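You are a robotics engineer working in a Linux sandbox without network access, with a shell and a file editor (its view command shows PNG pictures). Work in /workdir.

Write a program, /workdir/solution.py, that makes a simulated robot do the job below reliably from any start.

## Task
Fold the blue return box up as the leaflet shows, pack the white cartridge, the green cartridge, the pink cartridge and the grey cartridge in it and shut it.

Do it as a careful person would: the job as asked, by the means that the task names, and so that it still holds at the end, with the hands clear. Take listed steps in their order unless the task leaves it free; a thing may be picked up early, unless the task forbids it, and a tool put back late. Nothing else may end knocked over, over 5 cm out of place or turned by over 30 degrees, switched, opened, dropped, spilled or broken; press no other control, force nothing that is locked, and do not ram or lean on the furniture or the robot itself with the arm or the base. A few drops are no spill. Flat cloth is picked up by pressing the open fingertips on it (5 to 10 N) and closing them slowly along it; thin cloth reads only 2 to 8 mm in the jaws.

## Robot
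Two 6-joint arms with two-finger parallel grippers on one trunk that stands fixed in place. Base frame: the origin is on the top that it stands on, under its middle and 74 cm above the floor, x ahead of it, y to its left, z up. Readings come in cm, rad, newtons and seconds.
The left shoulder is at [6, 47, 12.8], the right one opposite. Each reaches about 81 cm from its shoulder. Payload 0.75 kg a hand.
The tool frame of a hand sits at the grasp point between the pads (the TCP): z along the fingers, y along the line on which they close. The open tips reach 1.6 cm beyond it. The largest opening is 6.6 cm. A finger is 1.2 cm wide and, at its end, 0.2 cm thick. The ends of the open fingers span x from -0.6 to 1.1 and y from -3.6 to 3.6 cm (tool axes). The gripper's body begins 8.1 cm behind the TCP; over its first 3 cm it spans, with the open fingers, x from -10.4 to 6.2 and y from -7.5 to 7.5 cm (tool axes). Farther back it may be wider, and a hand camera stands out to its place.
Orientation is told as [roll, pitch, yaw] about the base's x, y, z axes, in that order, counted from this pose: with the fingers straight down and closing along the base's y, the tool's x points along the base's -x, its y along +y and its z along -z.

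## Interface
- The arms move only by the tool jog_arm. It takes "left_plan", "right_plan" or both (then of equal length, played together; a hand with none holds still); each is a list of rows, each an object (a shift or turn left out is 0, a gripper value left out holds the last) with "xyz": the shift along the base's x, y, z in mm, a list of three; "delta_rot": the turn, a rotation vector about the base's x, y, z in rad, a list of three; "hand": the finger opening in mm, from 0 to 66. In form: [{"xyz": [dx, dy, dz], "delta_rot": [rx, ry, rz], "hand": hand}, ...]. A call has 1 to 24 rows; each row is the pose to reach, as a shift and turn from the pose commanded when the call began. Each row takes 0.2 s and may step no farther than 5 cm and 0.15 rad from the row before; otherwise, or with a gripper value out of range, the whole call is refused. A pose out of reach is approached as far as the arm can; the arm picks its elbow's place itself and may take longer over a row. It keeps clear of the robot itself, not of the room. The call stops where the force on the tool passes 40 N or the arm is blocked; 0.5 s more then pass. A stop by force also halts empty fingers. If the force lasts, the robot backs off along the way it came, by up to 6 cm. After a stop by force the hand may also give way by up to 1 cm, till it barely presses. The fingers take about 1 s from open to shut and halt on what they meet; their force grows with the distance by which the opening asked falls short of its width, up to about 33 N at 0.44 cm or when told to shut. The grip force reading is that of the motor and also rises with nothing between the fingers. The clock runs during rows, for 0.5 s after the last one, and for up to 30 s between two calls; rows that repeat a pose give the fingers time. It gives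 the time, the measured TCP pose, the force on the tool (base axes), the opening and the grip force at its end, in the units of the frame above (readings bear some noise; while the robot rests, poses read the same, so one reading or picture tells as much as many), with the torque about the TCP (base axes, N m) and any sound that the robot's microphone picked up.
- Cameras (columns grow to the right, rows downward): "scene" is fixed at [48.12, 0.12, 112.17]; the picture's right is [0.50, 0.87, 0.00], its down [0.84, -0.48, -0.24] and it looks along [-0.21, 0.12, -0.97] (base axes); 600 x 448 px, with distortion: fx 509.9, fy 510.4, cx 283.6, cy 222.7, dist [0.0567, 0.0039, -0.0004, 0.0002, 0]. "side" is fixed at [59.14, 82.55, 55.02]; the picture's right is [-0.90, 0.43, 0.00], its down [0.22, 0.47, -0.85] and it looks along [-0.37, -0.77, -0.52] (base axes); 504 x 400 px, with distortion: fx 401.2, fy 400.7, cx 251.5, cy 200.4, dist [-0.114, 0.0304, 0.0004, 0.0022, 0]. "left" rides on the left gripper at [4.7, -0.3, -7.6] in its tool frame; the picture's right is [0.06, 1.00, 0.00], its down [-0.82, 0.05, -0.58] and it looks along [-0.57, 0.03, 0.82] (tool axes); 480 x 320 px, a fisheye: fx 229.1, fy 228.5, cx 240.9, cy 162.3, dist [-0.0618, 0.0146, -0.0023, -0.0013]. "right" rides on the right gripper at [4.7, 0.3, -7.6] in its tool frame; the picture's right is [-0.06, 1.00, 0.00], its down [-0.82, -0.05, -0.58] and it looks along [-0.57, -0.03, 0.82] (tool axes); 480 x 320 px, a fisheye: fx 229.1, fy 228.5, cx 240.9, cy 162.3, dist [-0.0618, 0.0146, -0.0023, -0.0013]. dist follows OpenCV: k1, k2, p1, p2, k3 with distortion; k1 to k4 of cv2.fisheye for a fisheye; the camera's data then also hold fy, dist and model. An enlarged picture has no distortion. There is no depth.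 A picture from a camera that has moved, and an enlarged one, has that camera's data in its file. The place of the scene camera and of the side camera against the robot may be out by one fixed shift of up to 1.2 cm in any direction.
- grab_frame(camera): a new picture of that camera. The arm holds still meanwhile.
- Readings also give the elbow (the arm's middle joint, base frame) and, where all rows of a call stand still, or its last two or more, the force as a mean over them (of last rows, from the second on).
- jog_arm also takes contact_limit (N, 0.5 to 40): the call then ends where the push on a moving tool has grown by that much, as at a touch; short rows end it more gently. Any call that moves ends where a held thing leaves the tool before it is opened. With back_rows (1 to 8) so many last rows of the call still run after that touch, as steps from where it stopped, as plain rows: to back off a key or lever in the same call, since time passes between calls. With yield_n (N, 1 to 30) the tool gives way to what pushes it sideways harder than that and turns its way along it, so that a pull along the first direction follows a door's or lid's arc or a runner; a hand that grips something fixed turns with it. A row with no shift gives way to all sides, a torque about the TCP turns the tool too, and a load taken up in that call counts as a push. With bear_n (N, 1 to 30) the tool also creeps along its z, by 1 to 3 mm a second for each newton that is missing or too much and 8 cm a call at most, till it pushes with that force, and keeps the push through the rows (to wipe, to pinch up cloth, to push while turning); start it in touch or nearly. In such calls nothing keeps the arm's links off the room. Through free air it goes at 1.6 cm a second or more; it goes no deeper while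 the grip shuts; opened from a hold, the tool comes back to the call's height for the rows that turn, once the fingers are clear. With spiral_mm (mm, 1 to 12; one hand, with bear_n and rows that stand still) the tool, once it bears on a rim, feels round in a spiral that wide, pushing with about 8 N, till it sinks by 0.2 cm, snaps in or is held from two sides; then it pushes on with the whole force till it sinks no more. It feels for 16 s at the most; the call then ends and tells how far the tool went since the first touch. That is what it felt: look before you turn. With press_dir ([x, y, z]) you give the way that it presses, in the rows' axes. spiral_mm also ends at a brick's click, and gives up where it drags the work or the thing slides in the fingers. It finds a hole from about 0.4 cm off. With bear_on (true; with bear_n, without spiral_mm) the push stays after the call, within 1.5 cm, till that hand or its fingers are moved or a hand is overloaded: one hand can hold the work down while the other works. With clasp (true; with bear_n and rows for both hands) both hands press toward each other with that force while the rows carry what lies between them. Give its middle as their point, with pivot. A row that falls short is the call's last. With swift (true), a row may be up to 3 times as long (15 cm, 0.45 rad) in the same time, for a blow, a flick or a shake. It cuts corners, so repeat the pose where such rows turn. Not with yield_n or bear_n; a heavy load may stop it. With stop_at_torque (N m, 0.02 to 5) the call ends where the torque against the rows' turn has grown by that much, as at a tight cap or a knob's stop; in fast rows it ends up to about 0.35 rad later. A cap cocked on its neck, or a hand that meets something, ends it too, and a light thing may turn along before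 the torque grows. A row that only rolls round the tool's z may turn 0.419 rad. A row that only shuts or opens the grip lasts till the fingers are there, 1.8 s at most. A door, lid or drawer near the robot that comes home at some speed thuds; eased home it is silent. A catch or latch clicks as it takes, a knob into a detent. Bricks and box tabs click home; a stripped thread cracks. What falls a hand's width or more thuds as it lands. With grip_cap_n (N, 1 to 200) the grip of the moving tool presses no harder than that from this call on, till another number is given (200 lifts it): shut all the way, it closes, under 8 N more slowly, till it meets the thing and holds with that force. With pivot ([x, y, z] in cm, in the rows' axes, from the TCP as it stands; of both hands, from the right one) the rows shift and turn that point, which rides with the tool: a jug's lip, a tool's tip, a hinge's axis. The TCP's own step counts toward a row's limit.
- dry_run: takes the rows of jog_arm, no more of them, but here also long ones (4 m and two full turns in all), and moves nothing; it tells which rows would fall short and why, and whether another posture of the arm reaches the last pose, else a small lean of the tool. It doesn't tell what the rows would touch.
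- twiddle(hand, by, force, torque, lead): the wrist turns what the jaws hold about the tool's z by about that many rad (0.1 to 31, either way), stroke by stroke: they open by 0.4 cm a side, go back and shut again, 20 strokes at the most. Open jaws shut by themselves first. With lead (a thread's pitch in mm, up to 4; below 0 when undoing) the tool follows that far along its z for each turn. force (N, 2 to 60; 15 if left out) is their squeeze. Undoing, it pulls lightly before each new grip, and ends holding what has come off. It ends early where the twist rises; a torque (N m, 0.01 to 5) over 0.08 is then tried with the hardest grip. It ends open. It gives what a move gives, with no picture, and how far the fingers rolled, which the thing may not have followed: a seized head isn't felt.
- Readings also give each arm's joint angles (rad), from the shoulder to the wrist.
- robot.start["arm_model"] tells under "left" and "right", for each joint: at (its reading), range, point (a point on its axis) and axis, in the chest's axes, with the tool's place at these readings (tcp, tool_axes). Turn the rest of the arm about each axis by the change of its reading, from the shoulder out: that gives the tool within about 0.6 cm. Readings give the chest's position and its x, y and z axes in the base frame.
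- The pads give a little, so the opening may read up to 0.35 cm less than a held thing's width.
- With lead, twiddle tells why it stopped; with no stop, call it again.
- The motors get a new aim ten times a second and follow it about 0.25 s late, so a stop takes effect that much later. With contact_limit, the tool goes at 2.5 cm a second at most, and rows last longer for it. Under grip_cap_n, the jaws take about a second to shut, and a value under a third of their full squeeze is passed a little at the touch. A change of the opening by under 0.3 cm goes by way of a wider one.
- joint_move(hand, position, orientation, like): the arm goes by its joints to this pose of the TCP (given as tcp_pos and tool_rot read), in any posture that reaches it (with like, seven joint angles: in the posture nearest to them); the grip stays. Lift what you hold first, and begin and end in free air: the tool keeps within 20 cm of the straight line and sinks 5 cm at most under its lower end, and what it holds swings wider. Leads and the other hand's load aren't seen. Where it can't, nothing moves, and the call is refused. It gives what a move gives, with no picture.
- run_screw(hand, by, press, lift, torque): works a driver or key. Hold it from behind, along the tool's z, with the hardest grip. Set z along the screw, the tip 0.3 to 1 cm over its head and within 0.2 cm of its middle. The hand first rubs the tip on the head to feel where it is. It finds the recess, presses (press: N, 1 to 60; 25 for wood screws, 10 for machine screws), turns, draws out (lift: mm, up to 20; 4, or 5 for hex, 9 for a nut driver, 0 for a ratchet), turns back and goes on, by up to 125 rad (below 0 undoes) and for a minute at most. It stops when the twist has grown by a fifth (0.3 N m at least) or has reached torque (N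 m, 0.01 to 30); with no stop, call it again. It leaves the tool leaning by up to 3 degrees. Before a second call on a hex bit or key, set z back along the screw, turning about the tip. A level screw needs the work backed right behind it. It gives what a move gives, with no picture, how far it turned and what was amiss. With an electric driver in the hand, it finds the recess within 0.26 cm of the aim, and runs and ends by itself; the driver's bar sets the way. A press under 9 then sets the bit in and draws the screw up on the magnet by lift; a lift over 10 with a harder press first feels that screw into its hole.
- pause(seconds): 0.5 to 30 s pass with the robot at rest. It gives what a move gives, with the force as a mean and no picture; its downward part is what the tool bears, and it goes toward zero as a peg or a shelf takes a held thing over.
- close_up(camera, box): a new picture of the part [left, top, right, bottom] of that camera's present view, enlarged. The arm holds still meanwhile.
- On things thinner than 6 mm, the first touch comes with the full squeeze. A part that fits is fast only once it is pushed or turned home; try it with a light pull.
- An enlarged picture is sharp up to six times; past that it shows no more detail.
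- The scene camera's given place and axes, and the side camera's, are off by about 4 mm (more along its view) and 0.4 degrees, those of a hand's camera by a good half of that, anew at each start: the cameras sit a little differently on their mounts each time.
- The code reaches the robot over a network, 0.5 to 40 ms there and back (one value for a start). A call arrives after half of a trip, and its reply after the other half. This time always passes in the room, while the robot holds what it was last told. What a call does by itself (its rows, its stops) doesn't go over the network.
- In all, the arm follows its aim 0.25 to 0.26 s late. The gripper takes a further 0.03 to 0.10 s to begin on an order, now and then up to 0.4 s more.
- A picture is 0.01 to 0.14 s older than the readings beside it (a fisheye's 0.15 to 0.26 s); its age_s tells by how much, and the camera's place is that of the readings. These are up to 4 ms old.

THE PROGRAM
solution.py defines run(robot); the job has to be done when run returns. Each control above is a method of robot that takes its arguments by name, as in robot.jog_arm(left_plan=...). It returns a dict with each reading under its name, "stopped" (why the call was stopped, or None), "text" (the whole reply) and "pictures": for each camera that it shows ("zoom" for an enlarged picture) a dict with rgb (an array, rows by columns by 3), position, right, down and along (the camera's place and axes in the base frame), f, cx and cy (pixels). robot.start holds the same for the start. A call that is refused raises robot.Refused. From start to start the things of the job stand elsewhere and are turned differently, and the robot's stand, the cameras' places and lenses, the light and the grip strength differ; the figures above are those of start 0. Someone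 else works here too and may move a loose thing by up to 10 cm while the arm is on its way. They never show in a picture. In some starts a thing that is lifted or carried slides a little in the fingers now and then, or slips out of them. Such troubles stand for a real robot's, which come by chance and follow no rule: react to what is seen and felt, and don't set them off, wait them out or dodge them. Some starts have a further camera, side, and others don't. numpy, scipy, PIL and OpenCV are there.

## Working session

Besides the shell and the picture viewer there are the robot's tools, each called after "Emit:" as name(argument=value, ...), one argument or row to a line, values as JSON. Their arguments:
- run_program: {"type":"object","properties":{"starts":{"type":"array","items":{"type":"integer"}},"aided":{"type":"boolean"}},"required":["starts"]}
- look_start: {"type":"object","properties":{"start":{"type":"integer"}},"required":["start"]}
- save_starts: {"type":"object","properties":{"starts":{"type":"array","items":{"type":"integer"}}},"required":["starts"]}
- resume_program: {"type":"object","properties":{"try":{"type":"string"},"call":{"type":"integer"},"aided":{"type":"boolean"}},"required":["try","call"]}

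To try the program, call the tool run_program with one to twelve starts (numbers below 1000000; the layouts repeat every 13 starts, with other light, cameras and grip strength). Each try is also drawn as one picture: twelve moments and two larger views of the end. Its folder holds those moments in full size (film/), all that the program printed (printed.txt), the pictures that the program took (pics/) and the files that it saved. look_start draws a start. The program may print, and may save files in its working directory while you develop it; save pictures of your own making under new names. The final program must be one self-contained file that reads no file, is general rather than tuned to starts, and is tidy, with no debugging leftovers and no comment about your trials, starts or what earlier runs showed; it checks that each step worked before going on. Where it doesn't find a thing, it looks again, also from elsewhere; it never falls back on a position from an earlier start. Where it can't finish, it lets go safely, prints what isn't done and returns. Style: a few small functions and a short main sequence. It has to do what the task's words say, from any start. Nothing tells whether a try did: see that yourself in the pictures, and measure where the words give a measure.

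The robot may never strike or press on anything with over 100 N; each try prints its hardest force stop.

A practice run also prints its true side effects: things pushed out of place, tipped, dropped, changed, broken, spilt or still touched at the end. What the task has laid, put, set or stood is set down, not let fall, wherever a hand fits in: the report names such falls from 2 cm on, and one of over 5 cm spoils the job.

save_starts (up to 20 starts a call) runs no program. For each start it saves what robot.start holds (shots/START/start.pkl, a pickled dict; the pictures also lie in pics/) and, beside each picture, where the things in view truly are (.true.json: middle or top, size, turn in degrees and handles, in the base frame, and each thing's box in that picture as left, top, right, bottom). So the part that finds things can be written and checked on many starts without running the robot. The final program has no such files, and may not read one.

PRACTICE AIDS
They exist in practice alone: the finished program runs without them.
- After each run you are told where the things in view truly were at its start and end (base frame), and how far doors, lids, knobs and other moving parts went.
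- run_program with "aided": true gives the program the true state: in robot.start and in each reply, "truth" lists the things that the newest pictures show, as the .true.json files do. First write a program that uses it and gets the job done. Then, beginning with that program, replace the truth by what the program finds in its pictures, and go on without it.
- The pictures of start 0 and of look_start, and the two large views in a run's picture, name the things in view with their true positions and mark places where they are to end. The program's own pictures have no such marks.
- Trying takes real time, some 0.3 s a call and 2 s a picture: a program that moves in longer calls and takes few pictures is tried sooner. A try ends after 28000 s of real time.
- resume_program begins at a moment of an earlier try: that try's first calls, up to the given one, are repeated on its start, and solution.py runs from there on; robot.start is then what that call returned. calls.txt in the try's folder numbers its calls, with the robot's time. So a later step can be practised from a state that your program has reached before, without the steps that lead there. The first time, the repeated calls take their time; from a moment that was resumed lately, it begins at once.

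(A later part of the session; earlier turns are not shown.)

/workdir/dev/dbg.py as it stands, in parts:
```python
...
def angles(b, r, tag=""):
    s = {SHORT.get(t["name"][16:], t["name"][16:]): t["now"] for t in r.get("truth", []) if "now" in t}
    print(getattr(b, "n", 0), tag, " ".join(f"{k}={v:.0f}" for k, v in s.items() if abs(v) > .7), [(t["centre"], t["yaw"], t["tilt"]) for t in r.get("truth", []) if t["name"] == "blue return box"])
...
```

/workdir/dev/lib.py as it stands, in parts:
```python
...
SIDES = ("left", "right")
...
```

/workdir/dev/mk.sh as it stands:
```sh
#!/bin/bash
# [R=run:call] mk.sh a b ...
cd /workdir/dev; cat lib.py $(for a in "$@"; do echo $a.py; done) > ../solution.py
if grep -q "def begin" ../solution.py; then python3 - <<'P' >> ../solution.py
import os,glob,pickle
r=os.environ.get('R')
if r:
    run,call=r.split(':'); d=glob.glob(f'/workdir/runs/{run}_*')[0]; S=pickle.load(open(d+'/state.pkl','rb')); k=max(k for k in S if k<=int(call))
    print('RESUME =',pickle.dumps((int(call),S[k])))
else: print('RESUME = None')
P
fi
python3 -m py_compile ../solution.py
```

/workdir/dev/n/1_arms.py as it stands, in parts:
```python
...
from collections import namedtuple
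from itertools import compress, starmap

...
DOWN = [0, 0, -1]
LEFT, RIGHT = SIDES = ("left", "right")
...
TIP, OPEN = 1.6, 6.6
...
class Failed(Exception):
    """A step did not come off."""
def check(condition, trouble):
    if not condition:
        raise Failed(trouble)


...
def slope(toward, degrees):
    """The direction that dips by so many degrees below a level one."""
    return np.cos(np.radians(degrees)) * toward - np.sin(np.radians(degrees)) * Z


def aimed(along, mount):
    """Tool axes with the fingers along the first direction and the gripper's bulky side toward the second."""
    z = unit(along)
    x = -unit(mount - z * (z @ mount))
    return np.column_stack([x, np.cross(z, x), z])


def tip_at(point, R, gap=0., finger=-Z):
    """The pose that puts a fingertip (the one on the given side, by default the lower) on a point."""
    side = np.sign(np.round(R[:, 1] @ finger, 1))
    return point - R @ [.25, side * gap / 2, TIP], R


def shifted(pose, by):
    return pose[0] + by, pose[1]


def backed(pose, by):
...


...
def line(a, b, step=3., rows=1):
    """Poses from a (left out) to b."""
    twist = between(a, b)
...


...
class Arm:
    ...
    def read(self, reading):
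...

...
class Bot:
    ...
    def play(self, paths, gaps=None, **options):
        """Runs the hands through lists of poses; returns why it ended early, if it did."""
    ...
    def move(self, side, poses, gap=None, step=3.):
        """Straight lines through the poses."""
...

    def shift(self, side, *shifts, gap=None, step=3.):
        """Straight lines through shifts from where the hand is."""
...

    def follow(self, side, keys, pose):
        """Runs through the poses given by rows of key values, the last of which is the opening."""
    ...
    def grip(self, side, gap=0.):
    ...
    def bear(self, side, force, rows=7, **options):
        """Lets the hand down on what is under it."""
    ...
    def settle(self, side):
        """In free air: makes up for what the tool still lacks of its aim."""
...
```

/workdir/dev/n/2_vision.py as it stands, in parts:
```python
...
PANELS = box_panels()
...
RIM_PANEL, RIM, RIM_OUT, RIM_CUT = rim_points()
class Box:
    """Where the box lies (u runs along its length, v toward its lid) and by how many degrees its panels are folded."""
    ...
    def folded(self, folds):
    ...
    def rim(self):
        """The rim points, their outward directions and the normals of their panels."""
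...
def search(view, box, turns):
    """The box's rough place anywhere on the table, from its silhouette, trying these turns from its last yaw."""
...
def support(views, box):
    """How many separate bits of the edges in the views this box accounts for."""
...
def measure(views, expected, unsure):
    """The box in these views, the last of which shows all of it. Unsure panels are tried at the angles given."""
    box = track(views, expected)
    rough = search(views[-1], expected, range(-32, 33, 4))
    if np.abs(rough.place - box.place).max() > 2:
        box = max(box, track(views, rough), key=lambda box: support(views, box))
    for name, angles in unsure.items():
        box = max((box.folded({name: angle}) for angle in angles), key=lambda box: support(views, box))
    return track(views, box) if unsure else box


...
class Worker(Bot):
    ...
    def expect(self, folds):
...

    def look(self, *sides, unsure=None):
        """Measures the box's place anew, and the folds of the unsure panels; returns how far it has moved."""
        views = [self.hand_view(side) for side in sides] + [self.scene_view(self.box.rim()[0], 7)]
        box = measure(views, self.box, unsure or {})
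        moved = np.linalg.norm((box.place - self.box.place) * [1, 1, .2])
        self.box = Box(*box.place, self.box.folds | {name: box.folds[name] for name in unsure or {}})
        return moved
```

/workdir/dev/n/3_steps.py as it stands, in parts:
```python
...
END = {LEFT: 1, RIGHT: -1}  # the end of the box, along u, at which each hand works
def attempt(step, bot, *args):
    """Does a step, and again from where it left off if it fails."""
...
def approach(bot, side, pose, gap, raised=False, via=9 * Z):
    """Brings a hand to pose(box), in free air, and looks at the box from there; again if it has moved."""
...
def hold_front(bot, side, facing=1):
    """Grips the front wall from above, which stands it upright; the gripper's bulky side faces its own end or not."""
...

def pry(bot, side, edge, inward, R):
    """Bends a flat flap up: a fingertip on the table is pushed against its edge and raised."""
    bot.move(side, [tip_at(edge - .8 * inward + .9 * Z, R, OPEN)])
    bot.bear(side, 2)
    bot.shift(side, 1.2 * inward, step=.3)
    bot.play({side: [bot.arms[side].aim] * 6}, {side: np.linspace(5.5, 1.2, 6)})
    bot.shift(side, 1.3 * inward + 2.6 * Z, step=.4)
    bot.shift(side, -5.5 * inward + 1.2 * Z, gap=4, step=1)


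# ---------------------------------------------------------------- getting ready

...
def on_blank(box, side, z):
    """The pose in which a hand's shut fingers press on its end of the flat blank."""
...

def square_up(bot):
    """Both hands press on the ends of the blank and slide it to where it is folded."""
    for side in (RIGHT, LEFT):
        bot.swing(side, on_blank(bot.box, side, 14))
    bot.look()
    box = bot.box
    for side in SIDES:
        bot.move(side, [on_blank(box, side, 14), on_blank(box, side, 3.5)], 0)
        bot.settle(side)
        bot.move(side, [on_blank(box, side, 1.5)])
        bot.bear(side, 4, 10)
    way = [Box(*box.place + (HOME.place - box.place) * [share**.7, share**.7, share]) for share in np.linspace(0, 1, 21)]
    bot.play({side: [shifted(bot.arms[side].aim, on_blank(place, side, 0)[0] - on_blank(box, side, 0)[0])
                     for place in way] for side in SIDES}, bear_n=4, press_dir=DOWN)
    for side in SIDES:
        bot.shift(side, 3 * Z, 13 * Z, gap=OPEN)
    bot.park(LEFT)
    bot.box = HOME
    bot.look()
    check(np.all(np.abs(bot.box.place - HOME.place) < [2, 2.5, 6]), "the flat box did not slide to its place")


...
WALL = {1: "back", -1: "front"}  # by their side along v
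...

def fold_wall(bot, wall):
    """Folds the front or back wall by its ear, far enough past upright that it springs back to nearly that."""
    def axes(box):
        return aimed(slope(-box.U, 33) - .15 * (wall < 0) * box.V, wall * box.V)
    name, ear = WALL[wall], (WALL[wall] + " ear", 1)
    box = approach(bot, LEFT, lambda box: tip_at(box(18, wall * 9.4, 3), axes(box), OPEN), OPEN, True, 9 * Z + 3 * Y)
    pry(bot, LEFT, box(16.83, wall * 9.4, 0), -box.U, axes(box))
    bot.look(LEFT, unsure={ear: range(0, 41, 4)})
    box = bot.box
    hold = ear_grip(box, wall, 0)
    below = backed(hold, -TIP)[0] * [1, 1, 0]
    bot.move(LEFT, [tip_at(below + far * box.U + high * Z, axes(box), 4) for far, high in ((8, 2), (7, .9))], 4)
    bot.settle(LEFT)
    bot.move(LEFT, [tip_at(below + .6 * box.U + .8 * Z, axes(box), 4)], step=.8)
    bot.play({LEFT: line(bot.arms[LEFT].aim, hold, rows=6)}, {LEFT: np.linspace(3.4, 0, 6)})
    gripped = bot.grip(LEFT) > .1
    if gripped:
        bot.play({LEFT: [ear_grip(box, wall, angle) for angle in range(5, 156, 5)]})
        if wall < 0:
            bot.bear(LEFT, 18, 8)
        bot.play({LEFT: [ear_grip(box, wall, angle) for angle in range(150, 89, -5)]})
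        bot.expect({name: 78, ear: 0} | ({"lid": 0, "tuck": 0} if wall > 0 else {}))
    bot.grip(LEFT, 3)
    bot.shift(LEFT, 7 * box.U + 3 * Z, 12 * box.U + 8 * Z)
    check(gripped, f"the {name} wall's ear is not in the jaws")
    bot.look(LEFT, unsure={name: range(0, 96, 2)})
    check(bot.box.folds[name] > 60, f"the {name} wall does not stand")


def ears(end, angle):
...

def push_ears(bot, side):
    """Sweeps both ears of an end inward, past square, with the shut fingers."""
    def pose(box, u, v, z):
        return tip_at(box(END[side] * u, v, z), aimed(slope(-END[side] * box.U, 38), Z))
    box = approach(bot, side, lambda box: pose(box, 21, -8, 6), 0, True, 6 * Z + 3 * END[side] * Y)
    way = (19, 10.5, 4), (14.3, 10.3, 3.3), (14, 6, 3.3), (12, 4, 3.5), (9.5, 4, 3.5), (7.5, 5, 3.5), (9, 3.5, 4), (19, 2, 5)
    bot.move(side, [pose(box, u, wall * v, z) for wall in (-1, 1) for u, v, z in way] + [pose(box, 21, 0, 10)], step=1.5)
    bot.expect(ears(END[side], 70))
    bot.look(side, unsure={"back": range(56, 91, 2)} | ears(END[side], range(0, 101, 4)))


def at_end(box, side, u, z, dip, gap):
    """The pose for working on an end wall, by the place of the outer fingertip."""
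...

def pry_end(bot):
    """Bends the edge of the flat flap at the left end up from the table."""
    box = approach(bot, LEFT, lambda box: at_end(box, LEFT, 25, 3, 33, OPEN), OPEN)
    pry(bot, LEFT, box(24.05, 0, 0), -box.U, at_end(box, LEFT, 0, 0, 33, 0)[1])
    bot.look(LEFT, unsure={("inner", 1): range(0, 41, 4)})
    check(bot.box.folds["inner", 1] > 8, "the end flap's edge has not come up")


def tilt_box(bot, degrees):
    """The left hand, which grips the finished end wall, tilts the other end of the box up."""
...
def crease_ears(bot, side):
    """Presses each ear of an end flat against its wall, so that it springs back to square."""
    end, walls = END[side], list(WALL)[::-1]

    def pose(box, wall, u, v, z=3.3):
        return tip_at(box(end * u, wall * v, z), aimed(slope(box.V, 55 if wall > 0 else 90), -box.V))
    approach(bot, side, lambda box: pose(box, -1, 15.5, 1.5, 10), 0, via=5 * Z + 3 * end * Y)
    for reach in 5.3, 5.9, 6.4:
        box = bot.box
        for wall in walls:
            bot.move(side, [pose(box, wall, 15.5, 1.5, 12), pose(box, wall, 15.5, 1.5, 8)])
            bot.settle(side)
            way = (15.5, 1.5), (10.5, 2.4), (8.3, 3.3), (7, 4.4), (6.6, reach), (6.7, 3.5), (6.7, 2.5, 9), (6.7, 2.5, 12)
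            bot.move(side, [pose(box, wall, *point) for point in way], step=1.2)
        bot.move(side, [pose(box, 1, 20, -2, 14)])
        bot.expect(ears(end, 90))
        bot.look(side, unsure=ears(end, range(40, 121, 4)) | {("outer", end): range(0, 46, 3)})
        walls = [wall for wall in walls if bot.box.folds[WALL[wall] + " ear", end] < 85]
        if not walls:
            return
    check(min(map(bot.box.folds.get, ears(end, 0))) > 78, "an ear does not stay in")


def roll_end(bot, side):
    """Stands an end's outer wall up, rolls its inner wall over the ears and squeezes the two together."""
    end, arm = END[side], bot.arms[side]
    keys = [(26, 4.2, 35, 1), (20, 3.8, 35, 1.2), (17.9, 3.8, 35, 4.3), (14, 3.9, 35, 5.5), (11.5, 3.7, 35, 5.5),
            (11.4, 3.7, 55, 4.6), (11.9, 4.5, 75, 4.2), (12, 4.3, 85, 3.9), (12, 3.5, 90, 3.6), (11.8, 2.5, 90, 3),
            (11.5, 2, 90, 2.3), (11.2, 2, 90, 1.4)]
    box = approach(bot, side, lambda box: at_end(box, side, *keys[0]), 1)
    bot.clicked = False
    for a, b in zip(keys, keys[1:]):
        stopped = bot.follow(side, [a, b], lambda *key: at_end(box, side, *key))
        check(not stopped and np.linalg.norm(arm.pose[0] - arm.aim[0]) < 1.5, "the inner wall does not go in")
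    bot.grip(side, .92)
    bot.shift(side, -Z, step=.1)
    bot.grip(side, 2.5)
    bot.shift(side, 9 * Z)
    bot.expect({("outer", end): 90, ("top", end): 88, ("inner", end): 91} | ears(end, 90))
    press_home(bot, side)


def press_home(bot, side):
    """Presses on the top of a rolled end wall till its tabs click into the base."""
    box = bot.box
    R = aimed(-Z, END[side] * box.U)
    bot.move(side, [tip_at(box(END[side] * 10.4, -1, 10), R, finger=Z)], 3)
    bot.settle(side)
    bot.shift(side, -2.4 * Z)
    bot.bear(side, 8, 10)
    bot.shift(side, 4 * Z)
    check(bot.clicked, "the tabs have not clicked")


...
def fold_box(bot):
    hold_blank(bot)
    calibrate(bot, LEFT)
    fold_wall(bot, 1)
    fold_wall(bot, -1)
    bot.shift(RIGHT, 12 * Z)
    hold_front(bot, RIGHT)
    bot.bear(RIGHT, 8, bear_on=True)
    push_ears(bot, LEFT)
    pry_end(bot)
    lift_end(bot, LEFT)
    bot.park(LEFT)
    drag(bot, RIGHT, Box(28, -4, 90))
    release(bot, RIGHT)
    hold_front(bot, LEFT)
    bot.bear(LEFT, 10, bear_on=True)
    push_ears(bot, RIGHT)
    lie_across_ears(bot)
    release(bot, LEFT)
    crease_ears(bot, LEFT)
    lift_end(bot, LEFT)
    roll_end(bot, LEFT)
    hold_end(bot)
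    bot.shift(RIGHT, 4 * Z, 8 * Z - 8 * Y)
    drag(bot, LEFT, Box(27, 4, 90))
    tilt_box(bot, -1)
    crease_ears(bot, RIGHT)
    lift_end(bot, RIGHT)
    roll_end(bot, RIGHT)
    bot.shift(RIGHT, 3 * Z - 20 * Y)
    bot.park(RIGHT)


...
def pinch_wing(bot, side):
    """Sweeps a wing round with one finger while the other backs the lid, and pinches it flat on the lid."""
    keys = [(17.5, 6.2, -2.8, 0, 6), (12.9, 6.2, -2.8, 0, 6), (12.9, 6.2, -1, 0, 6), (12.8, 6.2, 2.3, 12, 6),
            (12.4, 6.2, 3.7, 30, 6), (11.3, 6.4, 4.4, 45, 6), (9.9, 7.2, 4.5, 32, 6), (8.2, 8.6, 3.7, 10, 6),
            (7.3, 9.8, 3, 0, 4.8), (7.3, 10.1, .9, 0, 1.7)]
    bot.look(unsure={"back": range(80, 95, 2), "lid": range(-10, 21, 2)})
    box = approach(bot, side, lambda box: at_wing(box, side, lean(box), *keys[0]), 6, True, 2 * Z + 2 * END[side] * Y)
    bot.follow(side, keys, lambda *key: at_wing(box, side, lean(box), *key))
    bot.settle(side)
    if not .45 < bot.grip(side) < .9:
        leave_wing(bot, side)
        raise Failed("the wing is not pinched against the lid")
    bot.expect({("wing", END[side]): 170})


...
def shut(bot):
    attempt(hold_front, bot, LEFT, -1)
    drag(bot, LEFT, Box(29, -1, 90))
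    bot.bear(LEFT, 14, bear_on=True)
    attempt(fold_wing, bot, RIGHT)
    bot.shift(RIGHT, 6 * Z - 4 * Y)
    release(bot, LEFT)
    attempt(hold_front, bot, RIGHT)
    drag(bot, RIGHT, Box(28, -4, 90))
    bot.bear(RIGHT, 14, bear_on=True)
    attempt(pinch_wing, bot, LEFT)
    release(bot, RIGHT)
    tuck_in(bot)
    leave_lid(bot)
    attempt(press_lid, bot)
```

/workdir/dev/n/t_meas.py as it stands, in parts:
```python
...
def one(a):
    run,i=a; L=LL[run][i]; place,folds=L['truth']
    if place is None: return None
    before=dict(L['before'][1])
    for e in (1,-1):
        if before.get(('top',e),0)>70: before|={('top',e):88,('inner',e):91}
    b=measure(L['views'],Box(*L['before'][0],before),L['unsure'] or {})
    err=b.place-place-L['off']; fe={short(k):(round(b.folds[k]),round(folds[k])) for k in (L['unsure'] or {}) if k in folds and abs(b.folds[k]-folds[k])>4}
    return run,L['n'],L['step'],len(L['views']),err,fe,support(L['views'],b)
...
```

View /workdir/runs/077_start1/film.png

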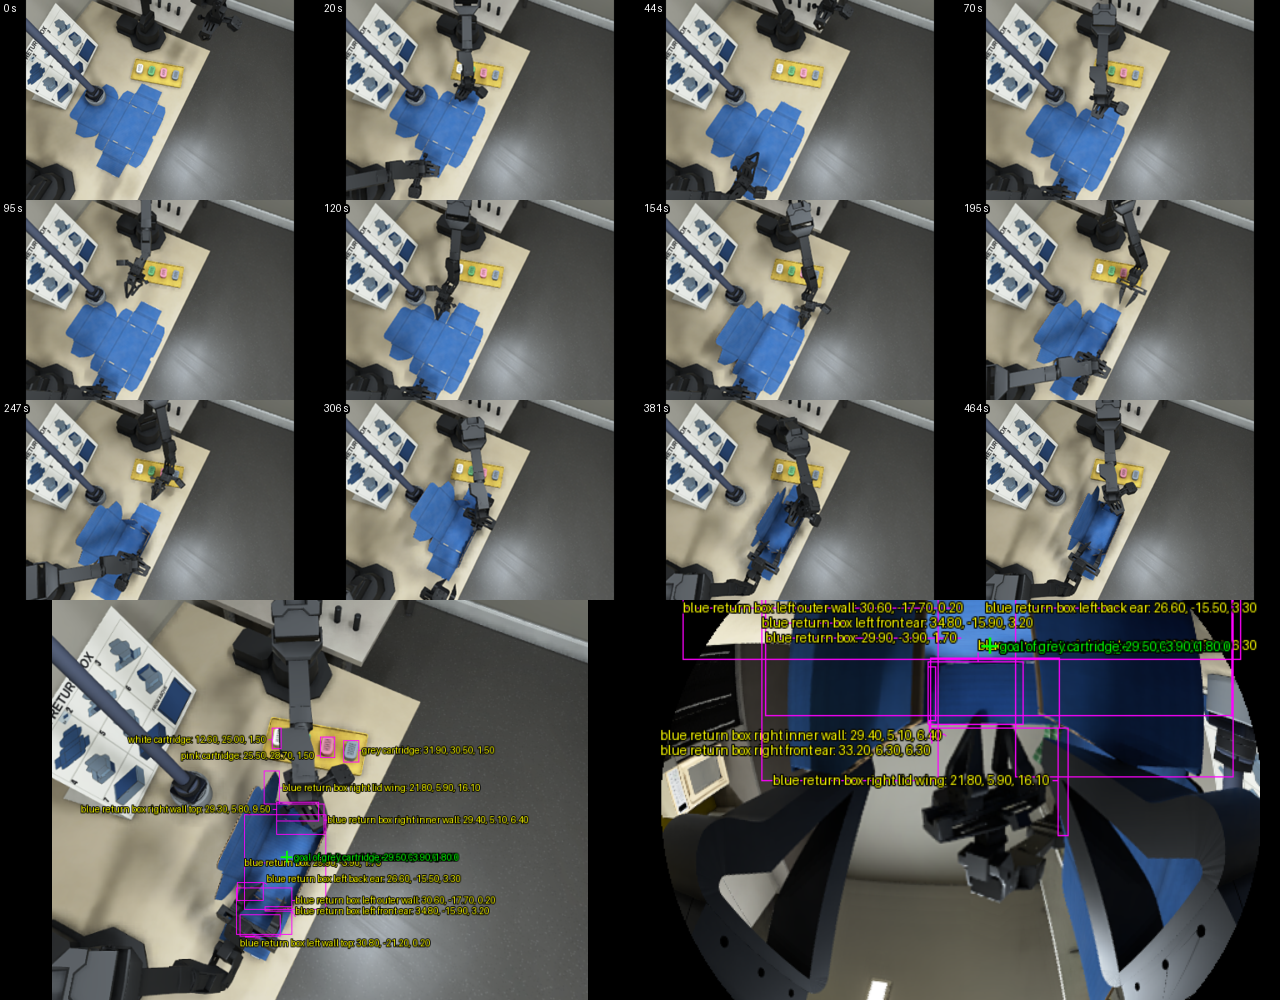

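```bash
cd /workdir; dev/n/lg.sh 077_start2 70 | grep -v ">>"; echo; dev/n/lg.sh 077_start5 70| grep -v ">>"; echo; dev/n/lg.sh 077_start10 0 150| grep -v ">>"; dev/n/lg.sh 077_start3; dev/n/lg.sh 077_start4; python3 dev/n/t_look.py 077_start5 202
```

```text
85 bear 2 l tip [15.8 9.3 3.2] F [-1 8 6] gap 6.58
92 look l [25.9 -16.5 86] be+=18/16
97 grip 0.0 l tip [11.3 10.4 0.9] F [-3 10 8] gap 0.21
101 grip 3 l tip [12 6.6 2.8] F [3 -6 -7] gap 2.98
105 look l [26.2 -16.3 85.4] be+=0/2 B=65 L=0 T=0
116 bear 2 l tip [15.8 -9.3 3.1] F [-0 2 9] gap 6.57
118 lag [1.2 -1.5 -0.3] l tip [15.8 -10.8 2.4] F [2 14 4] gap 1.23
119 lag [0.6 -1.3 0.2] l tip [13.9 -10.6 5.5] F [6 5 -3] gap 1.19
123 look l [26.7 -16.5 83.6] fe+=19/20
128 grip 0.0 l tip [11.3 -11 0.7] F [8 -8 0] gap 0.14
131 bear 18 l tip [11.2 -4.5 2.7] F [-9 16 24] gap 0.39
133 grip 3 l tip [12.2 -6.3 3.8] F [-4 4 3] gap 3.0
137 look l [26.8 -16.1 84.2] fe+=0/1 F=81 fe-=/-6
140 look [26.7 -16.2 83.9] F=81/80
148 look r [26.7 -16.2 83.8] B=65/62
151 grip 0.0 r tip [-2.6 -6.4 3] F [6 4 1] gap 0.17
152 bear 8 r tip [-2.3 -6.6 3.1] F [5 3 13] gap 0.18
154 look [26.6 -16.1 83.7] F=90/90
168 look l [26.5 -16.3 86] be+=64/64 B=65/66 fe+=74/76
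180 bear 2 l tip [23 0 3.2] F [1 -0 5] gap 6.59
187 look l [26.7 -16.4 85.9] i+=-1/-0
187 FAILED pry_end the end flap's edge has not come up
187 FAILED fold_box the end flap's edge has not come up

80 bear 2 l tip [15.7 9.5 3.2] F [-2 10 9] gap 6.51
87 look l [27 -16.6 92.2] be+=18/16
92 grip 0.0 l tip [11.2 10.4 0.8] F [-4 15 7] gap 0.16
96 grip 3 l tip [11.5 6.8 3.9] F [-2 2 -1] gap 2.97
100 look l [27 -16.4 91.9] be+=0/2 B=67 L=0 T=0
112 bear 2 l tip [15.8 -9.6 3.2] F [-1 4 7] gap 6.58
114 lag [1.3 -1.4 -0.7] l tip [15.9 -11 2.1] F [-2 20 4] gap 1.3
115 lag [0.7 -1.3 0.2] l tip [14 -10.8 5.6] F [4 7 -2] gap 1.19
119 look l [27.7 -16.6 90] fe+=20/19
124 grip 0.0 l tip [11.3 -10.9 0.9] F [8 -8 -1] gap 0.22
127 bear 18 l tip [11.2 -4.8 2.8] F [-3 11 22] gap 0.4
129 grip 3 l tip [12.1 -6.2 4.3] F [-1 -0 1] gap 2.99
133 look l [27.4 -16 90.3] fe+=0/1 F=81 fe-=/-6
136 look [27.4 -16.1 90] F=81/80
144 look r [27.3 -16.2 89.9] B=67/65
147 grip 0.0 r tip [-2.4 -6.5 3.1] F [8 6 -0] gap 0.2
148 bear 8 r tip [-2.3 -6.7 3.1] F [4 2 14] gap 0.21
150 look [27.5 -15.9 89.5] F=90/90
164 look l [27.5 -16.2 91.4] be+=65/66 B=68/68 fe+=77/78
176 bear 2 l tip [23.1 -0.2 3.1] F [-0 2 10] gap 6.52
178 lag [0.6 -0.2 -0.8] l tip [22.5 -0.4 2.1] F [-3 18 5] gap 1.35
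183 look l [27.8 -16.5 91.5] i+=13/12
202 look l [27.6 -16.3 91.5] B=68/60 fe+=77/88 i+=53/13 o+=11/40
203 FAILED lift_end the end flap does not stay up
203 FAILED fold_box the end flap does not stay up

4 look [27.1 -7.6 124.3] 
11 bear 4 l tip [14.8 -0 -0.2] F [1 -2 12] gap 0.0
15 bear 4 r tip [-21 0 0.3] F [2 1 13] gap 0.02
20 look [28.3 -16.1 95.7] 
49 bear 6 r tip [-20.9 -0 0.7] F [0 -2 8] gap 0.01
80 bear 2 l tip [15.7 9.3 3] F [-1 6 10] gap 6.57
87 look l [28.5 -17.1 97.1] be+=16/16
95 grip 0.0 l tip [11.4 10.4 1] F [-1 11 4] gap 0.18
99 grip 3 l tip [11.7 6.7 3.7] F [2 -4 -5] gap 3.0
103 look l [28.3 -16.7 97.4] be+=0/3 B=67 L=0 T=0
114 bear 2 l tip [15.7 -9.7 3.2] F [-4 7 9] gap 6.58
116 lag [1 -1.2 -0.6] l tip [15.6 -10.9 2.3] F [-4 16 5] gap 1.24
121 look l [28.8 -17.1 95.8] fe+=21/19
129 grip 0.0 l tip [11.3 -11.1 1] F [4 -2 0] gap 0.16
132 bear 18 l tip [11.2 -4.9 2.9] F [-7 17 22] gap 0.4
134 grip 3 l tip [12.3 -6.3 4] F [-5 6 4] gap 2.97
138 look l [28.6 -16.3 95.8] fe+=0/2 F=81 fe-=/-6
141 look [28.7 -16.3 95.7] err [0.3 0.1 0.7] F=81/80
148 look r [28.6 -16.4 95.5] B=67/65
0 >> find_blank[] t 0
1 >> square_up[] t 0
4 look [25.2 -5.7 62.9] 
11 bear 4 l tip [14.9 0 0] F [1 -1 12] gap 0.0
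15 bear 4 r tip [-21.1 0.1 0.4] F [1 1 6] gap 0.0
17 lag [-0.6 0.4 -0.8] l tip [4.7 0.4 11.6] F [0 1 -8] gap 6.6
20 look [26.3 -14.1 83.9] 
20 FAILED square_up the flat box did not slide to its place
0 >> find_blank[] t 0
1 >> square_up[] t 0
4 look [24 -2.4 70.7] 
8 bear 4 l tip [14.9 -0.1 0.4] F [1 0 9] gap 0.0
12 bear 4 r tip [-21.1 -0 0.5] F [-1 -2 18] gap 0.0
17 look [26.1 -13.8 83.9] 
17 FAILED square_up the flat box did not slide to its place
```

View /workdir/view/a.png

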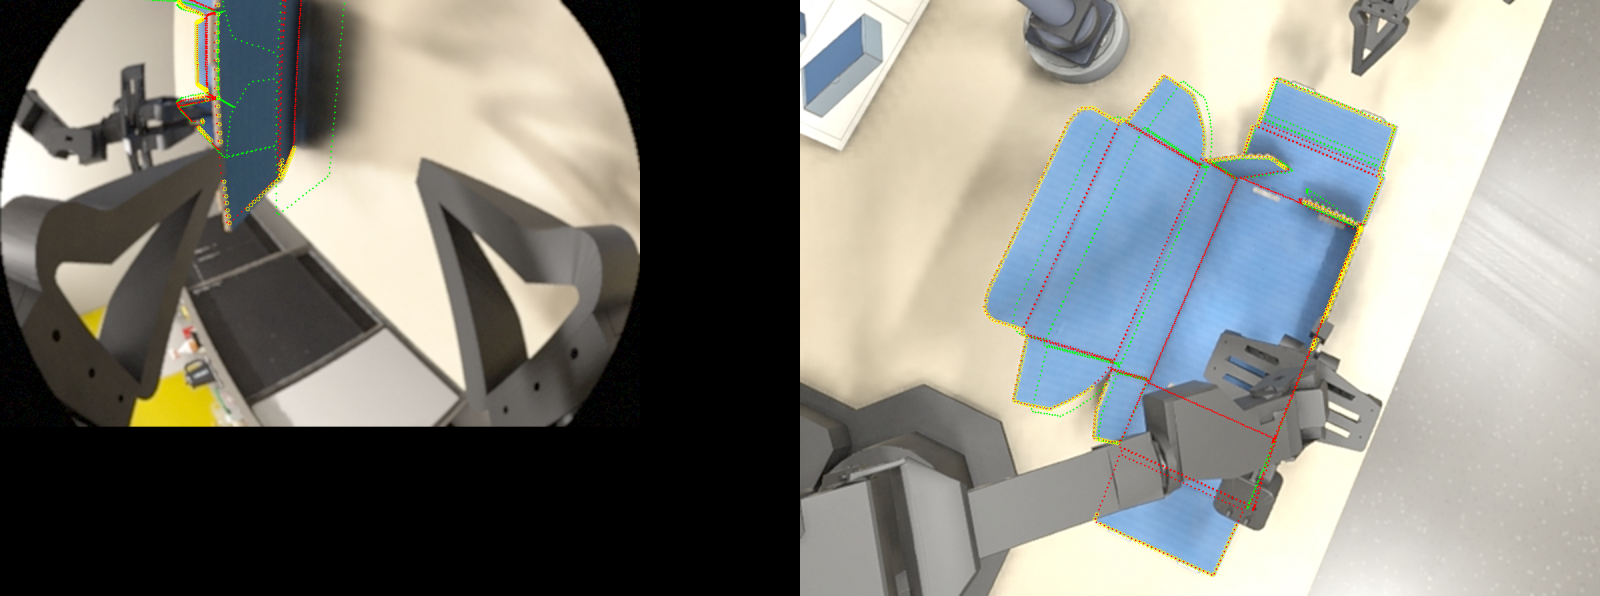

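```bash
cd /workdir; cat > dev/n/ed.py <<'P'
class Ed:
    def __init__(s,n): import glob; s.p=glob.glob(f'/workdir/dev/n/{n}*.py')[0]; s.s=open(s.p).read()
    def rep(s,a,b):
        assert a in s.s, a
        s.s=s.s.replace(a,b); s.save()
    def fn(s,name,text):
        import re
        m=re.search(r'^def '+name+r'\(.*?(?=\n\n\n\S|\Z)',s.s,re.S|re.M); assert m,name
        s.s=s.s[:m.start()]+text.strip('\n')+s.s[m.end():]; s.save()
    def save(s): open(s.p,'w').write(s.s.rstrip('\n')+'\n')
P
cd dev/n; python3 - <<'P'
from ed import Ed
import re
e=Ed('1_'); e.rep("import compress, starmap","import compress, product, starmap")
e=Ed('2_')
e.rep('''    for name, angles in unsure.items():
        box = max((box.folded({name: angle}) for angle in angles), key=lambda box: support(views, box))
''','''    for group in unsure:
        trials = (box.folded(dict(zip(group, angles))) for angles in product(*group.values()))
        box = max(trials, key=lambda box: support(views, box))
''')
e.rep("Unsure panels are tried at the angles given.","Groups of unsure panels are tried at all their angles.")
e.rep("def look(self, *sides, unsure=None):","def look(self, *sides, unsure=()):")
e.rep("unsure or {})\n","unsure)\n")
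e.rep("for name in unsure or {}})","for group in unsure for name in group})")
e=Ed('3_')
e.rep('''unsure={"back": range(56, 91, 2)} | ears(END[side], range(0, 101, 4)))''','''unsure=[{"back": range(56, 91, 2)}, *unsure_ears(END[side])])''')
e.rep('''unsure=ears(end, range(40, 121, 4)) | {("outer", end): range(0, 46, 3)})''','''unsure=[*unsure_ears(end), {("outer", end): range(0, 46, 3)}])''')
e.rep('''unsure={"back": range(80, 95, 2), "lid": range(-10, 21, 2)})''','''unsure=[{"back": range(82, 93, 2)}, {"lid": range(-10, 61, 2)}])''')
e.s=re.sub(r'unsure=(\{.*\})\)',r'unsure=[\1])',e.s); e.save()
e.rep('''def push_ears(''','''def unsure_ears(end):
    return [{ear: range(0, 121, 4)} for ear in ears(end, 0)]


def push_ears(''')
e.fn('pry','''
def pry(bot, side, edge, inward, R):
    """Bends a flat flap up: a fingertip on the table is pushed against its edge and raised."""
    arm = bot.arms[side]
    bot.move(side, [tip_at(edge - .8 * inward + .9 * Z, R, OPEN)])
    bot.bear(side, 2, 9)
    bot.play({side: line(arm.aim, shifted(arm.aim, 1.2 * inward), .3)}, bear_n=2, press_dir=DOWN)
    bot.play({side: [arm.aim] * 6}, {side: np.linspace(5.5, 1.2, 6)})
    bot.shift(side, 1.3 * inward + 2.6 * Z, step=.4)
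    bot.shift(side, -5.5 * inward + 1.2 * Z, gap=4, step=1)
''')
e.rep('''    bot.play({side: [shifted(bot.arms[side].aim, on_blank(place, side, 0)[0] - on_blank(box, side, 0)[0])
                     for place in way] for side in SIDES}, bear_n=4, press_dir=DOWN)
''','''    paths = {side: [shifted(bot.arms[side].aim, on_blank(place, side, 0)[0] - on_blank(box, side, 0)[0])
                    for place in way] for side in SIDES}
    bot.play(paths, bear_n=4, press_dir=DOWN)
    bot.play({side: line(bot.arms[side].aim, paths[side][-1], rows=4) for side in SIDES}, bear_n=4, press_dir=DOWN)
''')
e.rep('''    box = approach(bot, LEFT, lambda box: tip_at(box(18, wall * 9.4, 3), axes(box), OPEN), OPEN, True, 9 * Z + 3 * Y)
    pry(bot, LEFT, box(16.83, wall * 9.4, 0), -box.U, axes(box))
    bot.look(LEFT, unsure=[{ear: range(0, 41, 4)}])
    box = bot.box
''','''    attempt(pry_ear, bot, wall)
    box = bot.box
''')
e.rep('''    def axes(box):
        return aimed(slope(-box.U, 33) - .15 * (wall < 0) * box.V, wall * box.V)
''','')
e.rep('''def fold_wall(''','''def under_ear(box, wall):
    return aimed(slope(-box.U, 33) - .15 * (wall < 0) * box.V, wall * box.V)


def pry_ear(bot, wall):
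    """Bends a wall's flat ear at the left end up from the table."""
    ear = WALL[wall] + " ear", 1
    box = approach(bot, LEFT, lambda box: tip_at(box(18, wall * 9.4, 3), under_ear(box, wall), OPEN), OPEN, True,
                   9 * Z + 3 * Y)
    pry(bot, LEFT, box(16.83, wall * 9.4, 0), -box.U, under_ear(box, wall))
    bot.look(LEFT, unsure=[{ear: range(0, 41, 4)}])
    check(bot.box.folds[ear] > 11, "the ear has not come up")


def fold_wall(''')
e.rep("axes(box)","under_ear(box, wall)")
e.fn('lift_end','''
def look_at_flap(bot, side):
    end = END[side]
    bot.look(side, unsure=[{("outer", end): range(0, 61, 5), ("inner", end): range(0, 111, 8)}])
    return bot.box.folds["outer", end]


def lift_end(bot, side):
    """Lifts an end's flap against the ears and bends its inner wall over, so that it springs back only halfway."""
    box = approach(bot, side, lambda box: at_end(box, side, 27, 4, 40, OPEN), OPEN, via=3 * Z)
    edge = box.rim()[0][RIM_PANEL == list(PANELS).index(("inner", END[side])), 2].max()
    entry = np.clip(edge - 1.3, .8, 3.2)
    bot.move(side, [at_end(box, side, 25.5, entry, 40, OPEN)])
    bot.settle(side)
    if side == RIGHT:
        tilt_box(bot, 4)
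    bot.move(side, [at_end(box, side, 22, min(entry, 1.6), 40, OPEN)], step=.9)
    if side == RIGHT:
        tilt_box(bot, -1)
    arc = [(10.8 + 8.2 * np.cos(angle), .15 + 8.2 * np.sin(angle), 36) for angle in np.radians([30, 55, 75, 92])]
    keys = [(22, min(entry, 1.6), 40), (19, 1, 40), *arc, (8.8, 7.8, 36), (12, 8.8, 36), (21, 9, 36), (27, 7, 36)]
    bot.follow(side, [(*key, OPEN) for key in keys], lambda *key: at_end(box, side, *key))
    check(look_at_flap(bot, side) > 24, "the end flap does not stay up")
''')
e.fn('roll_end','''
def roll_end(bot, side):
    """Stands an end's outer wall up, rolls its inner wall over the ears and squeezes the two together."""
    end, arm = END[side], bot.arms[side]
    if bot.box.folds["outer", end] < 24:
        attempt(lift_end, bot, side)
    low = np.clip(6.3 * np.sin(np.radians(bot.box.folds["outer", end])) - 1, 1.4, 3.4)
    keys = [(26, low, 40, 5.5), (20, low, 38, 5.5), (16.3, low, 36, 5.5), (14, 3.7, 35, 5.5), (11.5, 3.7, 35, 5.5),
            (11.4, 3.7, 55, 4.6), (11.9, 4.5, 75, 4.2), (12, 4.3, 85, 3.9), (11.9, 3.3, 90, 4), (11.7, 2.4, 90, 4),
            (11.4, 2.5, 90, 2.7), (11.2, 2.6, 90, 1.4)]
    box = approach(bot, side, lambda box: at_end(box, side, *keys[0]), 5.5, via=6 * Z)
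    bot.clicked = False
    went = not any(bot.follow(side, pair, lambda *key: at_end(box, side, *key)) or np.linalg.norm(arm.lag) > 1.5
                   for pair in zip(keys, keys[1:]))
    if went and bot.grip(side, .92) < 1.3:
        bot.shift(side, -Z, step=.1)
        bot.grip(side, 4.5)
        bot.shift(side, 9 * Z)
        press_home(bot, side)
    else:
        bot.move(side, [arm.pose])
        bot.grip(side, OPEN)
        bot.move(side, [backed(arm.aim, 9)])
    if not bot.clicked:
        bot.move(side, [at_end(box, side, 20, 13, 50, OPEN), at_end(box, side, 27, 7, 36, OPEN)], OPEN)
        look_at_flap(bot, side)
        raise Failed("the end wall's tabs have not clicked home")
    bot.expect({("outer", end): 90, ("top", end): 88, ("inner", end): 91} | ears(end, 90))
''')
e.rep('''    check(bot.clicked, "the tabs have not clicked")\n''','')
e.rep('''    hold_front(bot, RIGHT)
''','''    attempt(hold_front, bot, RIGHT)
''')
e.rep('''    hold_front(bot, LEFT)
''','''    attempt(hold_front, bot, LEFT)
''')
e.rep('''    pry_end(bot)
    lift_end(bot, LEFT)
''','''    attempt(pry_end, bot)
    attempt(lift_end, bot, LEFT)
    bot.shift(LEFT, 8 * Z)
''')
e.rep('''    lift_end(bot, LEFT)
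    roll_end(bot, LEFT)
''','''    attempt(roll_end, bot, LEFT)
''')
e.rep('''    lift_end(bot, RIGHT)
    roll_end(bot, RIGHT)
''','''    attempt(roll_end, bot, RIGHT)
''')
e=Ed('4_'); e.rep("    square_up(bot)","    attempt(square_up, bot)")
e=Ed('dbg'); e.rep("unsure=None","unsure=()")
e=Ed('t_meas'); e.rep("    b=measure(L['views'],Box(*L['before'][0],before),L['unsure'] or {})","    U=L['unsure'] or (); U=[{k:v} for k,v in U.items()] if isinstance(U,dict) else U\n    b=measure(L['views'],Box(*L['before'][0],before),U)")
e.rep("for k in (L['unsure'] or {}) if","for g in U for k in g if")
P
cd /workdir; grep -n "unsure=" dev/n/3_steps.py | cut -c1-140
P="lift_end roll_end press_home" R=077_start1:287 dev/n/mk.sh $'attempt(roll_end, bot, LEFT)'
```

```text
174:    bot.look(LEFT, unsure=[{ear: range(0, 41, 4)}])
199:    bot.look(LEFT, unsure=[{name: range(0, 96, 2)}])
219:    bot.look(side, unsure=[{"back": range(56, 91, 2)}, *unsure_ears(END[side])])
232:    bot.look(LEFT, unsure=[{("inner", 1): range(0, 41, 4)}])
246:    bot.look(side, unsure=[{("outer", end): range(0, 61, 5), ("inner", end): range(0, 111, 8)}])
281:    bot.look(unsure=[{"back": range(60, 95, 2)}])
300:        bot.look(side, unsure=[*unsure_ears(end), {("outer", end): range(0, 46, 3)}])
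520:    bot.look(unsure=[{"back": range(82, 93, 2)}, {"lid": range(-10, 61, 2)}])
535:    bot.look(side, unsure=[{wing: range(0, 121, 4)}])
576:    bot.look(LEFT, RIGHT, unsure=[{"lid": range(20, 95, 2)}])
589:    bot.look(RIGHT, LEFT, unsure=[{"lid": range(50, 95, 2)}])
```

Emit:
resume_program(
  try="077_start1",
  call=287,
  aided=true,
)

```text
start 1: the program ran to its end; ended at 575 s after 161 calls; force stops 0; side effects: filter box left front ear is still touched; filter box left back ear is still touched; picture: runs/078_start1/film.png
truly, at the start (base frame, cm): blue return box middle [24.1, -5.6, 0.2], turned 91.0 degrees; white cartridge middle [12.6, 25.0, 1.5], turned -71.0 degrees; blue return box inside top [23.7, -5.6, 0.3], turned 91.0 degrees; green cartridge middle [19.0, 26.8, 1.5], turned -77.0 degrees; pink cartridge middle [25.5, 28.7, 1.5], turned -71.0 degrees; grey cartridge middle [31.9, 30.5, 1.5], turned -77.0 degrees; blue return box left inner wall middle [24.7, -26.5, 0.2], turned to 0.0 degrees (shut 90.0, open 0.0); small filter tray middle [22.3, 27.8, 0.6], turned -74.0 degrees; blue return box left wall top middle [24.6, -23.0, 0.2], turned to 0.0 degrees (shut 90.0, open 0.0); blue return box left front ear middle [34.1, -18.8, 0.2], turned to -0.0 degrees (shut 90.0, open 0.0); blue return box left outer wall middle [24.5, -19.6, 0.2], turned to 0.0 degrees (shut 90.0, open 0.0); blue return box right inner wall middle [23.6, 15.4, 0.2], turned to 0.0 degrees (shut 90.0, open 0.0); blue return box left back ear middle [14.8, -19.3, 0.2], turned to 0.0 degrees (shut 90.0, open 0.0); blue return box right wall top middle [23.7, 11.9, 0.2], turned to 0.0 degrees (shut 90.0, open 0.0); blue return box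 right front ear middle [33.5, 8.2, 0.2], turned to -0.0 degrees (shut 90.0, open 0.0)
truly, at the end (base frame, cm): blue return box middle [28.4, -5.9, 0.2], turned 101.0 degrees; white cartridge middle [12.6, 25.0, 1.5], turned -71.0 degrees; blue return box inside top [28.1, -6.0, 0.3], turned 101.0 degrees; green cartridge middle [19.0, 26.8, 1.5], turned -77.0 degrees; pink cartridge middle [25.5, 28.7, 1.5], turned -71.0 degrees; grey cartridge middle [31.9, 30.5, 1.5], turned -77.0 degrees; blue return box right wall top middle [26.4, 4.4, 6.5], turned to 86.3 degrees (shut 90.0, open 0.0); blue return box left front ear middle [34.2, -16.1, 3.1], turned to 78.1 degrees (shut 90.0, open 0.0); blue return box left back ear middle [26.6, -16.1, 3.1], turned to 107.6 degrees (shut 90.0, open 0.0); blue return box right lid wing middle [19.5, 4.6, 13.1], turned to 2.7 degrees (shut 90.0, open 0.0); blue return box right inner wall middle [26.5, 4.0, 3.4], turned to 93.0 degrees (shut 90.0, open 0.0); blue return box right outer wall middle [26.3, 4.7, 3.3], turned to 89.6 degrees (shut 90.0, open 0.0); blue return box left outer wall middle [31.2, -19.7, 0.2], turned to 0.4 degrees (shut 90.0, open 0.0); blue return box right front ear middle [30.0, 5.1, 3.1], turned to 89.6 degrees (shut 90.0, open 0.0); blue return box right back ear middle [22.9, 3.7, 3.1], turned to 89.6 degrees (shut 90.0, open 0.0); blue return box left lid wing middle [24.1, -19.1, 13.1], turned to -1.3 degrees (shut 90.0, open 0.0)
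truly, parts that move: blue return box left inner wall turns from 90 (shut) to 0 (open) degrees: 0 at the start, 0 to 2.5 on the way, 0 at the end; blue return box left wall top turns from 90 (shut) to 0 (open) degrees: 0 at the start, -0.4 to 1.4 on the way, -0.1 at the end; blue return box left front ear turns from 90 (shut) to 0 (open) degrees: -0 at the start, -18.7 to 78.3 on the way, 78.1 at the end; blue return box left outer wall turns from 90 (shut) to 0 (open) degrees: 0 at the start, -5.1 to 0.7 on the way, 0.4 at the end; blue return box right inner wall turns from 90 (shut) to 0 (open) degrees: 0 at the start, 0 to 111.3 on the way, 93 at the end; blue return box left back ear turns from 90 (shut) to 0 (open) degrees: 0 at the start, -8.4 to 125.3 on the way, 107.6 at the end; blue return box right wall top turns from 90 (shut) to 0 (open) degrees: 0 at the start, -0.4 to 98.3 on the way, 86.3 at the end; blue return box right front ear turns from 90 (shut) to 0 (open) degrees: -0 at the start, -21.3 to 91.7 on the way, 89.6 at the end
Trying again: the end wall's tabs have not clicked home.
Trying again: the end wall's tabs have not clicked home.
```

```bash
cd /workdir; dev/n/lg.sh 078
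```

```text
288 >> roll_end['left'] t 399
288 >> lift_end['left'] t 399
290 look [28.8 -4.2 89.9] be+=86 B=91/91 L=0 T=0 fe+=86 F=90/88 i+=9/12 o+=13 be-=66/76 fe-=72/69
302 peek [0 -0.1 0.1] l tip [19.8 -0.3 4.4] F [-8 6 3] gap 6.55 fe-=69 be-=76 i+=12 o+=13 fe+=86 be+=86
305 peek [0.2 -0.3 -0.9] l tip [24.9 -0.5 9.6] F [10 -6 -5] gap 6.55 fe-=71 F=88 B=91 t+=21
305 >> look_at_flap['left'] t 420
308 look l [28.9 -4.4 89.9] i+=34/13 o+=45 fe-=72/72 t+=/21
329 grip 0.92 l tip [10.6 -0.5 2.5] F [4 -8 -2] gap 1.16
331 grip 4.5 l tip [10.6 -0.5 2.2] F [-1 0 -1] gap 4.46
332 >> press_home['left'] t 455
334 peek [-1 -0.6 5.3] l tip [10.7 -1.2 9.4] F [6 -4 12] gap 2.98 fe-=74 be-=91 i+=108 t+=70 o+=90 fe+=90 be+=90
341 peek [-1 -0.6 5.3] l tip [10.5 -1 6.9] F [1 0 10] gap 2.97
341 bear 8 l tip [10.5 -1 6.9] F [1 0 10] gap 2.97
344 peek [-1 -0.6 5.3] l tip [24.8 -0.4 11.3] F [1 -2 5] gap 6.59
344 lag [-0.2 0.1 1.6] l tip [24.8 -0.4 11.3] F [1 -2 5] gap 6.59
344 >> look_at_flap['left'] t 472
347 look l [27.9 -4.9 95.5] L=0/-1 i+=109 o+=38 be-=66/91
347 FAILED roll_end the end wall's tabs have not clicked home
347 >> roll_end['left'] t 473
351 peek [0.2 -0.1 -0.7] l tip [24.2 -0.4 5.4] F [3 0 6] gap 5.47
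359 peek [0.1 0 -0.6] l tip [18.4 -0.3 5.2] F [-7 8 2] gap 5.47
361 peek [0.1 0 -0.6] l tip [14.9 -0.4 5.3] F [-6 8 3] gap 5.47
363 peek [0.1 0 -0.6] l tip [12.6 -0.3 5.9] F [-6 6 3] gap 5.47
365 peek [0.1 0 -0.6] l tip [10 -0.5 5.8] F [-6 9 2] gap 5.47
367 peek [0.1 0 -0.6] l tip [9.5 -0.4 4.8] F [-8 9 0] gap 4.56
369 peek [0.1 0 -0.6] l tip [9.9 -0.5 4.8] F [-7 12 -2] gap 4.16
371 peek [0.1 0 -0.6] l tip [10.1 -0.4 4] F [-8 13 -1] gap 3.92
373 peek [0.1 0 -0.6] l tip [10 -0.4 2.8] F [-5 12 0] gap 4.01 i+=106
375 peek [0.1 0 -0.6] l tip [9.9 -0.3 2.1] F [-1 2 4] gap 4.01
377 peek [0.1 0 -0.6] l tip [10.3 -0.3 1.8] F [6 -15 -3] gap 2.75
379 peek [0.1 0 -0.6] l tip [10.5 -0.4 2] F [10 -20 -2] gap 1.47
381 peek [0.1 0.1 -0.6] l tip [10.6 -0.4 1.9] F [6 -16 0] gap 1.03 fe-=71 i+=109
381 grip 0.92 l tip [10.6 -0.4 1.9] F [6 -16 0] gap 1.03
383 peek [0.1 0.1 -0.6] l tip [10.6 -0.5 1.7] F [1 -6 11] gap 1.07 be-=89
385 peek [0.1 0.1 -0.6] l tip [10.6 -0.5 1.7] F [1 -0 -0] gap 4.57 i+=93 t+=67
385 grip 4.5 l tip [10.6 -0.5 1.7] F [1 -0 -0] gap 4.57
387 peek [0.1 0.2 -0.6] 1 l tip [10.4 -0.5 9.8] F [0 2 -7] gap 4.55 i+=63 t+=53 o+=51 fe+=87
387 >> press_home['left'] t 512
389 peek [-0.9 -0.7 5.4] l tip [10.6 -1.1 9.5] F [5 -4 8] gap 3.06 fe-=73 be-=103 w-=-2
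395 peek [-0.9 -0.7 5.4] l tip [10.5 -1 6.7] F [-3 4 10] gap 3.03 t+=55 fe+=89
395 bear 8 l tip [10.5 -1 6.7] F [-3 4 10] gap 3.03
398 peek [-0.9 -0.7 5.4] l tip [24.9 -0.3 11] F [3 -4 2] gap 6.59 F=90
398 lag [-0.2 0.2 1.4] l tip [24.9 -0.3 11] F [3 -4 2] gap 6.59
398 >> look_at_flap['left'] t 527
401 look l [27.1 -5.6 101.2] i+=114 o+=55 be-=66/103 t+=/55
401 FAILED roll_end the end wall's tabs have not clicked home
401 >> roll_end['left'] t 528
405 peek [-0 -0 -0.1] l tip [24.3 -0.3 5.4] F [-1 -3 5] gap 5.49
410 look l [27.2 -5.6 101.1] o+=55/50
412 peek [-0 0 -0.1] l tip [18.1 -0.5 5.8] F [-4 8 1] gap 5.49 fe+=87
414 peek [-0 0 -0.1] l tip [14.5 -0.5 5.7] F [-4 9 2] gap 5.49
416 peek [-0 0 -0.1] l tip [12.1 -0.7 5.9] F [-4 10 3] gap 5.49
418 peek [-0 0 -0.1] l tip [10 -0.6 5.4] F [-6 17 2] gap 5.54 t+=53 o+=78 fe+=89
420 peek [-0.1 -0.1 -0.1] l tip [9.4 -0.6 4.5] F [-8 13 1] gap 4.61 o+=84
422 peek [-0.1 -0.1 -0.1] l tip [9.6 -0.7 4.8] F [-6 12 1] gap 3.99 i+=72 o+=82
424 peek [-0.1 -0.1 -0.1] l tip [9.7 -0.7 4.6] F [-5 12 2] gap 3.9 i+=86 t+=47 o+=84
426 peek [-0.1 -0.1 -0.1] l tip [9.2 -0.6 3.5] F [-6 13 5] gap 4.05 i+=95 t+=44 o+=86
428 peek [-0.1 -0.1 -0.1] l tip [9.2 -0.7 3.3] F [2 -4 16] gap 4.14
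428 lag [-0.5 -0.2 0.9] l tip [9.2 -0.7 3.3] F [2 -4 16] gap 4.14
430 peek [-0.1 -0.1 -0.1] l tip [9.6 -0.7 3.2] F [7 -12 9] gap 3.0 i+=111 t+=38 o+=88
432 peek [-0 -0.3 -0.1] l tip [10.1 -0.7 3] F [7 -15 4] gap 1.43 fe-=77 be-=107 i+=100 t+=73 o+=89
434 peek [-0 -0.3 -0.1] l tip [10.2 -0.7 3] F [2 -5 3] gap 1.06 i+=108 t+=69
434 grip 0.92 l tip [10.2 -0.7 3] F [2 -5 3] gap 1.06
435 ! heard: click, click
436 peek [-0 -0.3 -0.1] l tip [10.3 -0.8 1.8] F [2 -5 9] gap 0.94 i+=99 t+=81
438 peek [-0 -0.3 -0.1] l tip [10.3 -0.8 1.7] F [0 -2 1] gap 4.54
438 grip 4.5 l tip [10.3 -0.8 1.7] F [0 -2 1] gap 4.54
440 peek [-0 -0.3 -0.1] l tip [10.1 -0.9 9.8] F [-1 1 -7] gap 4.54 w+=3
440 >> press_home['left'] t 565
442 peek [-0 -0.3 -0.1] l tip [10.1 -1.2 9.5] F [4 -9 2] gap 3.03
447 peek [-0 -0.3 -0.1] l tip [10.5 -0.9 6.7] F [2 -4 12] gap 3.03 i+=93 t+=87
447 bear 8 l tip [10.5 -0.9 6.7] F [2 -4 12] gap 3.03
```

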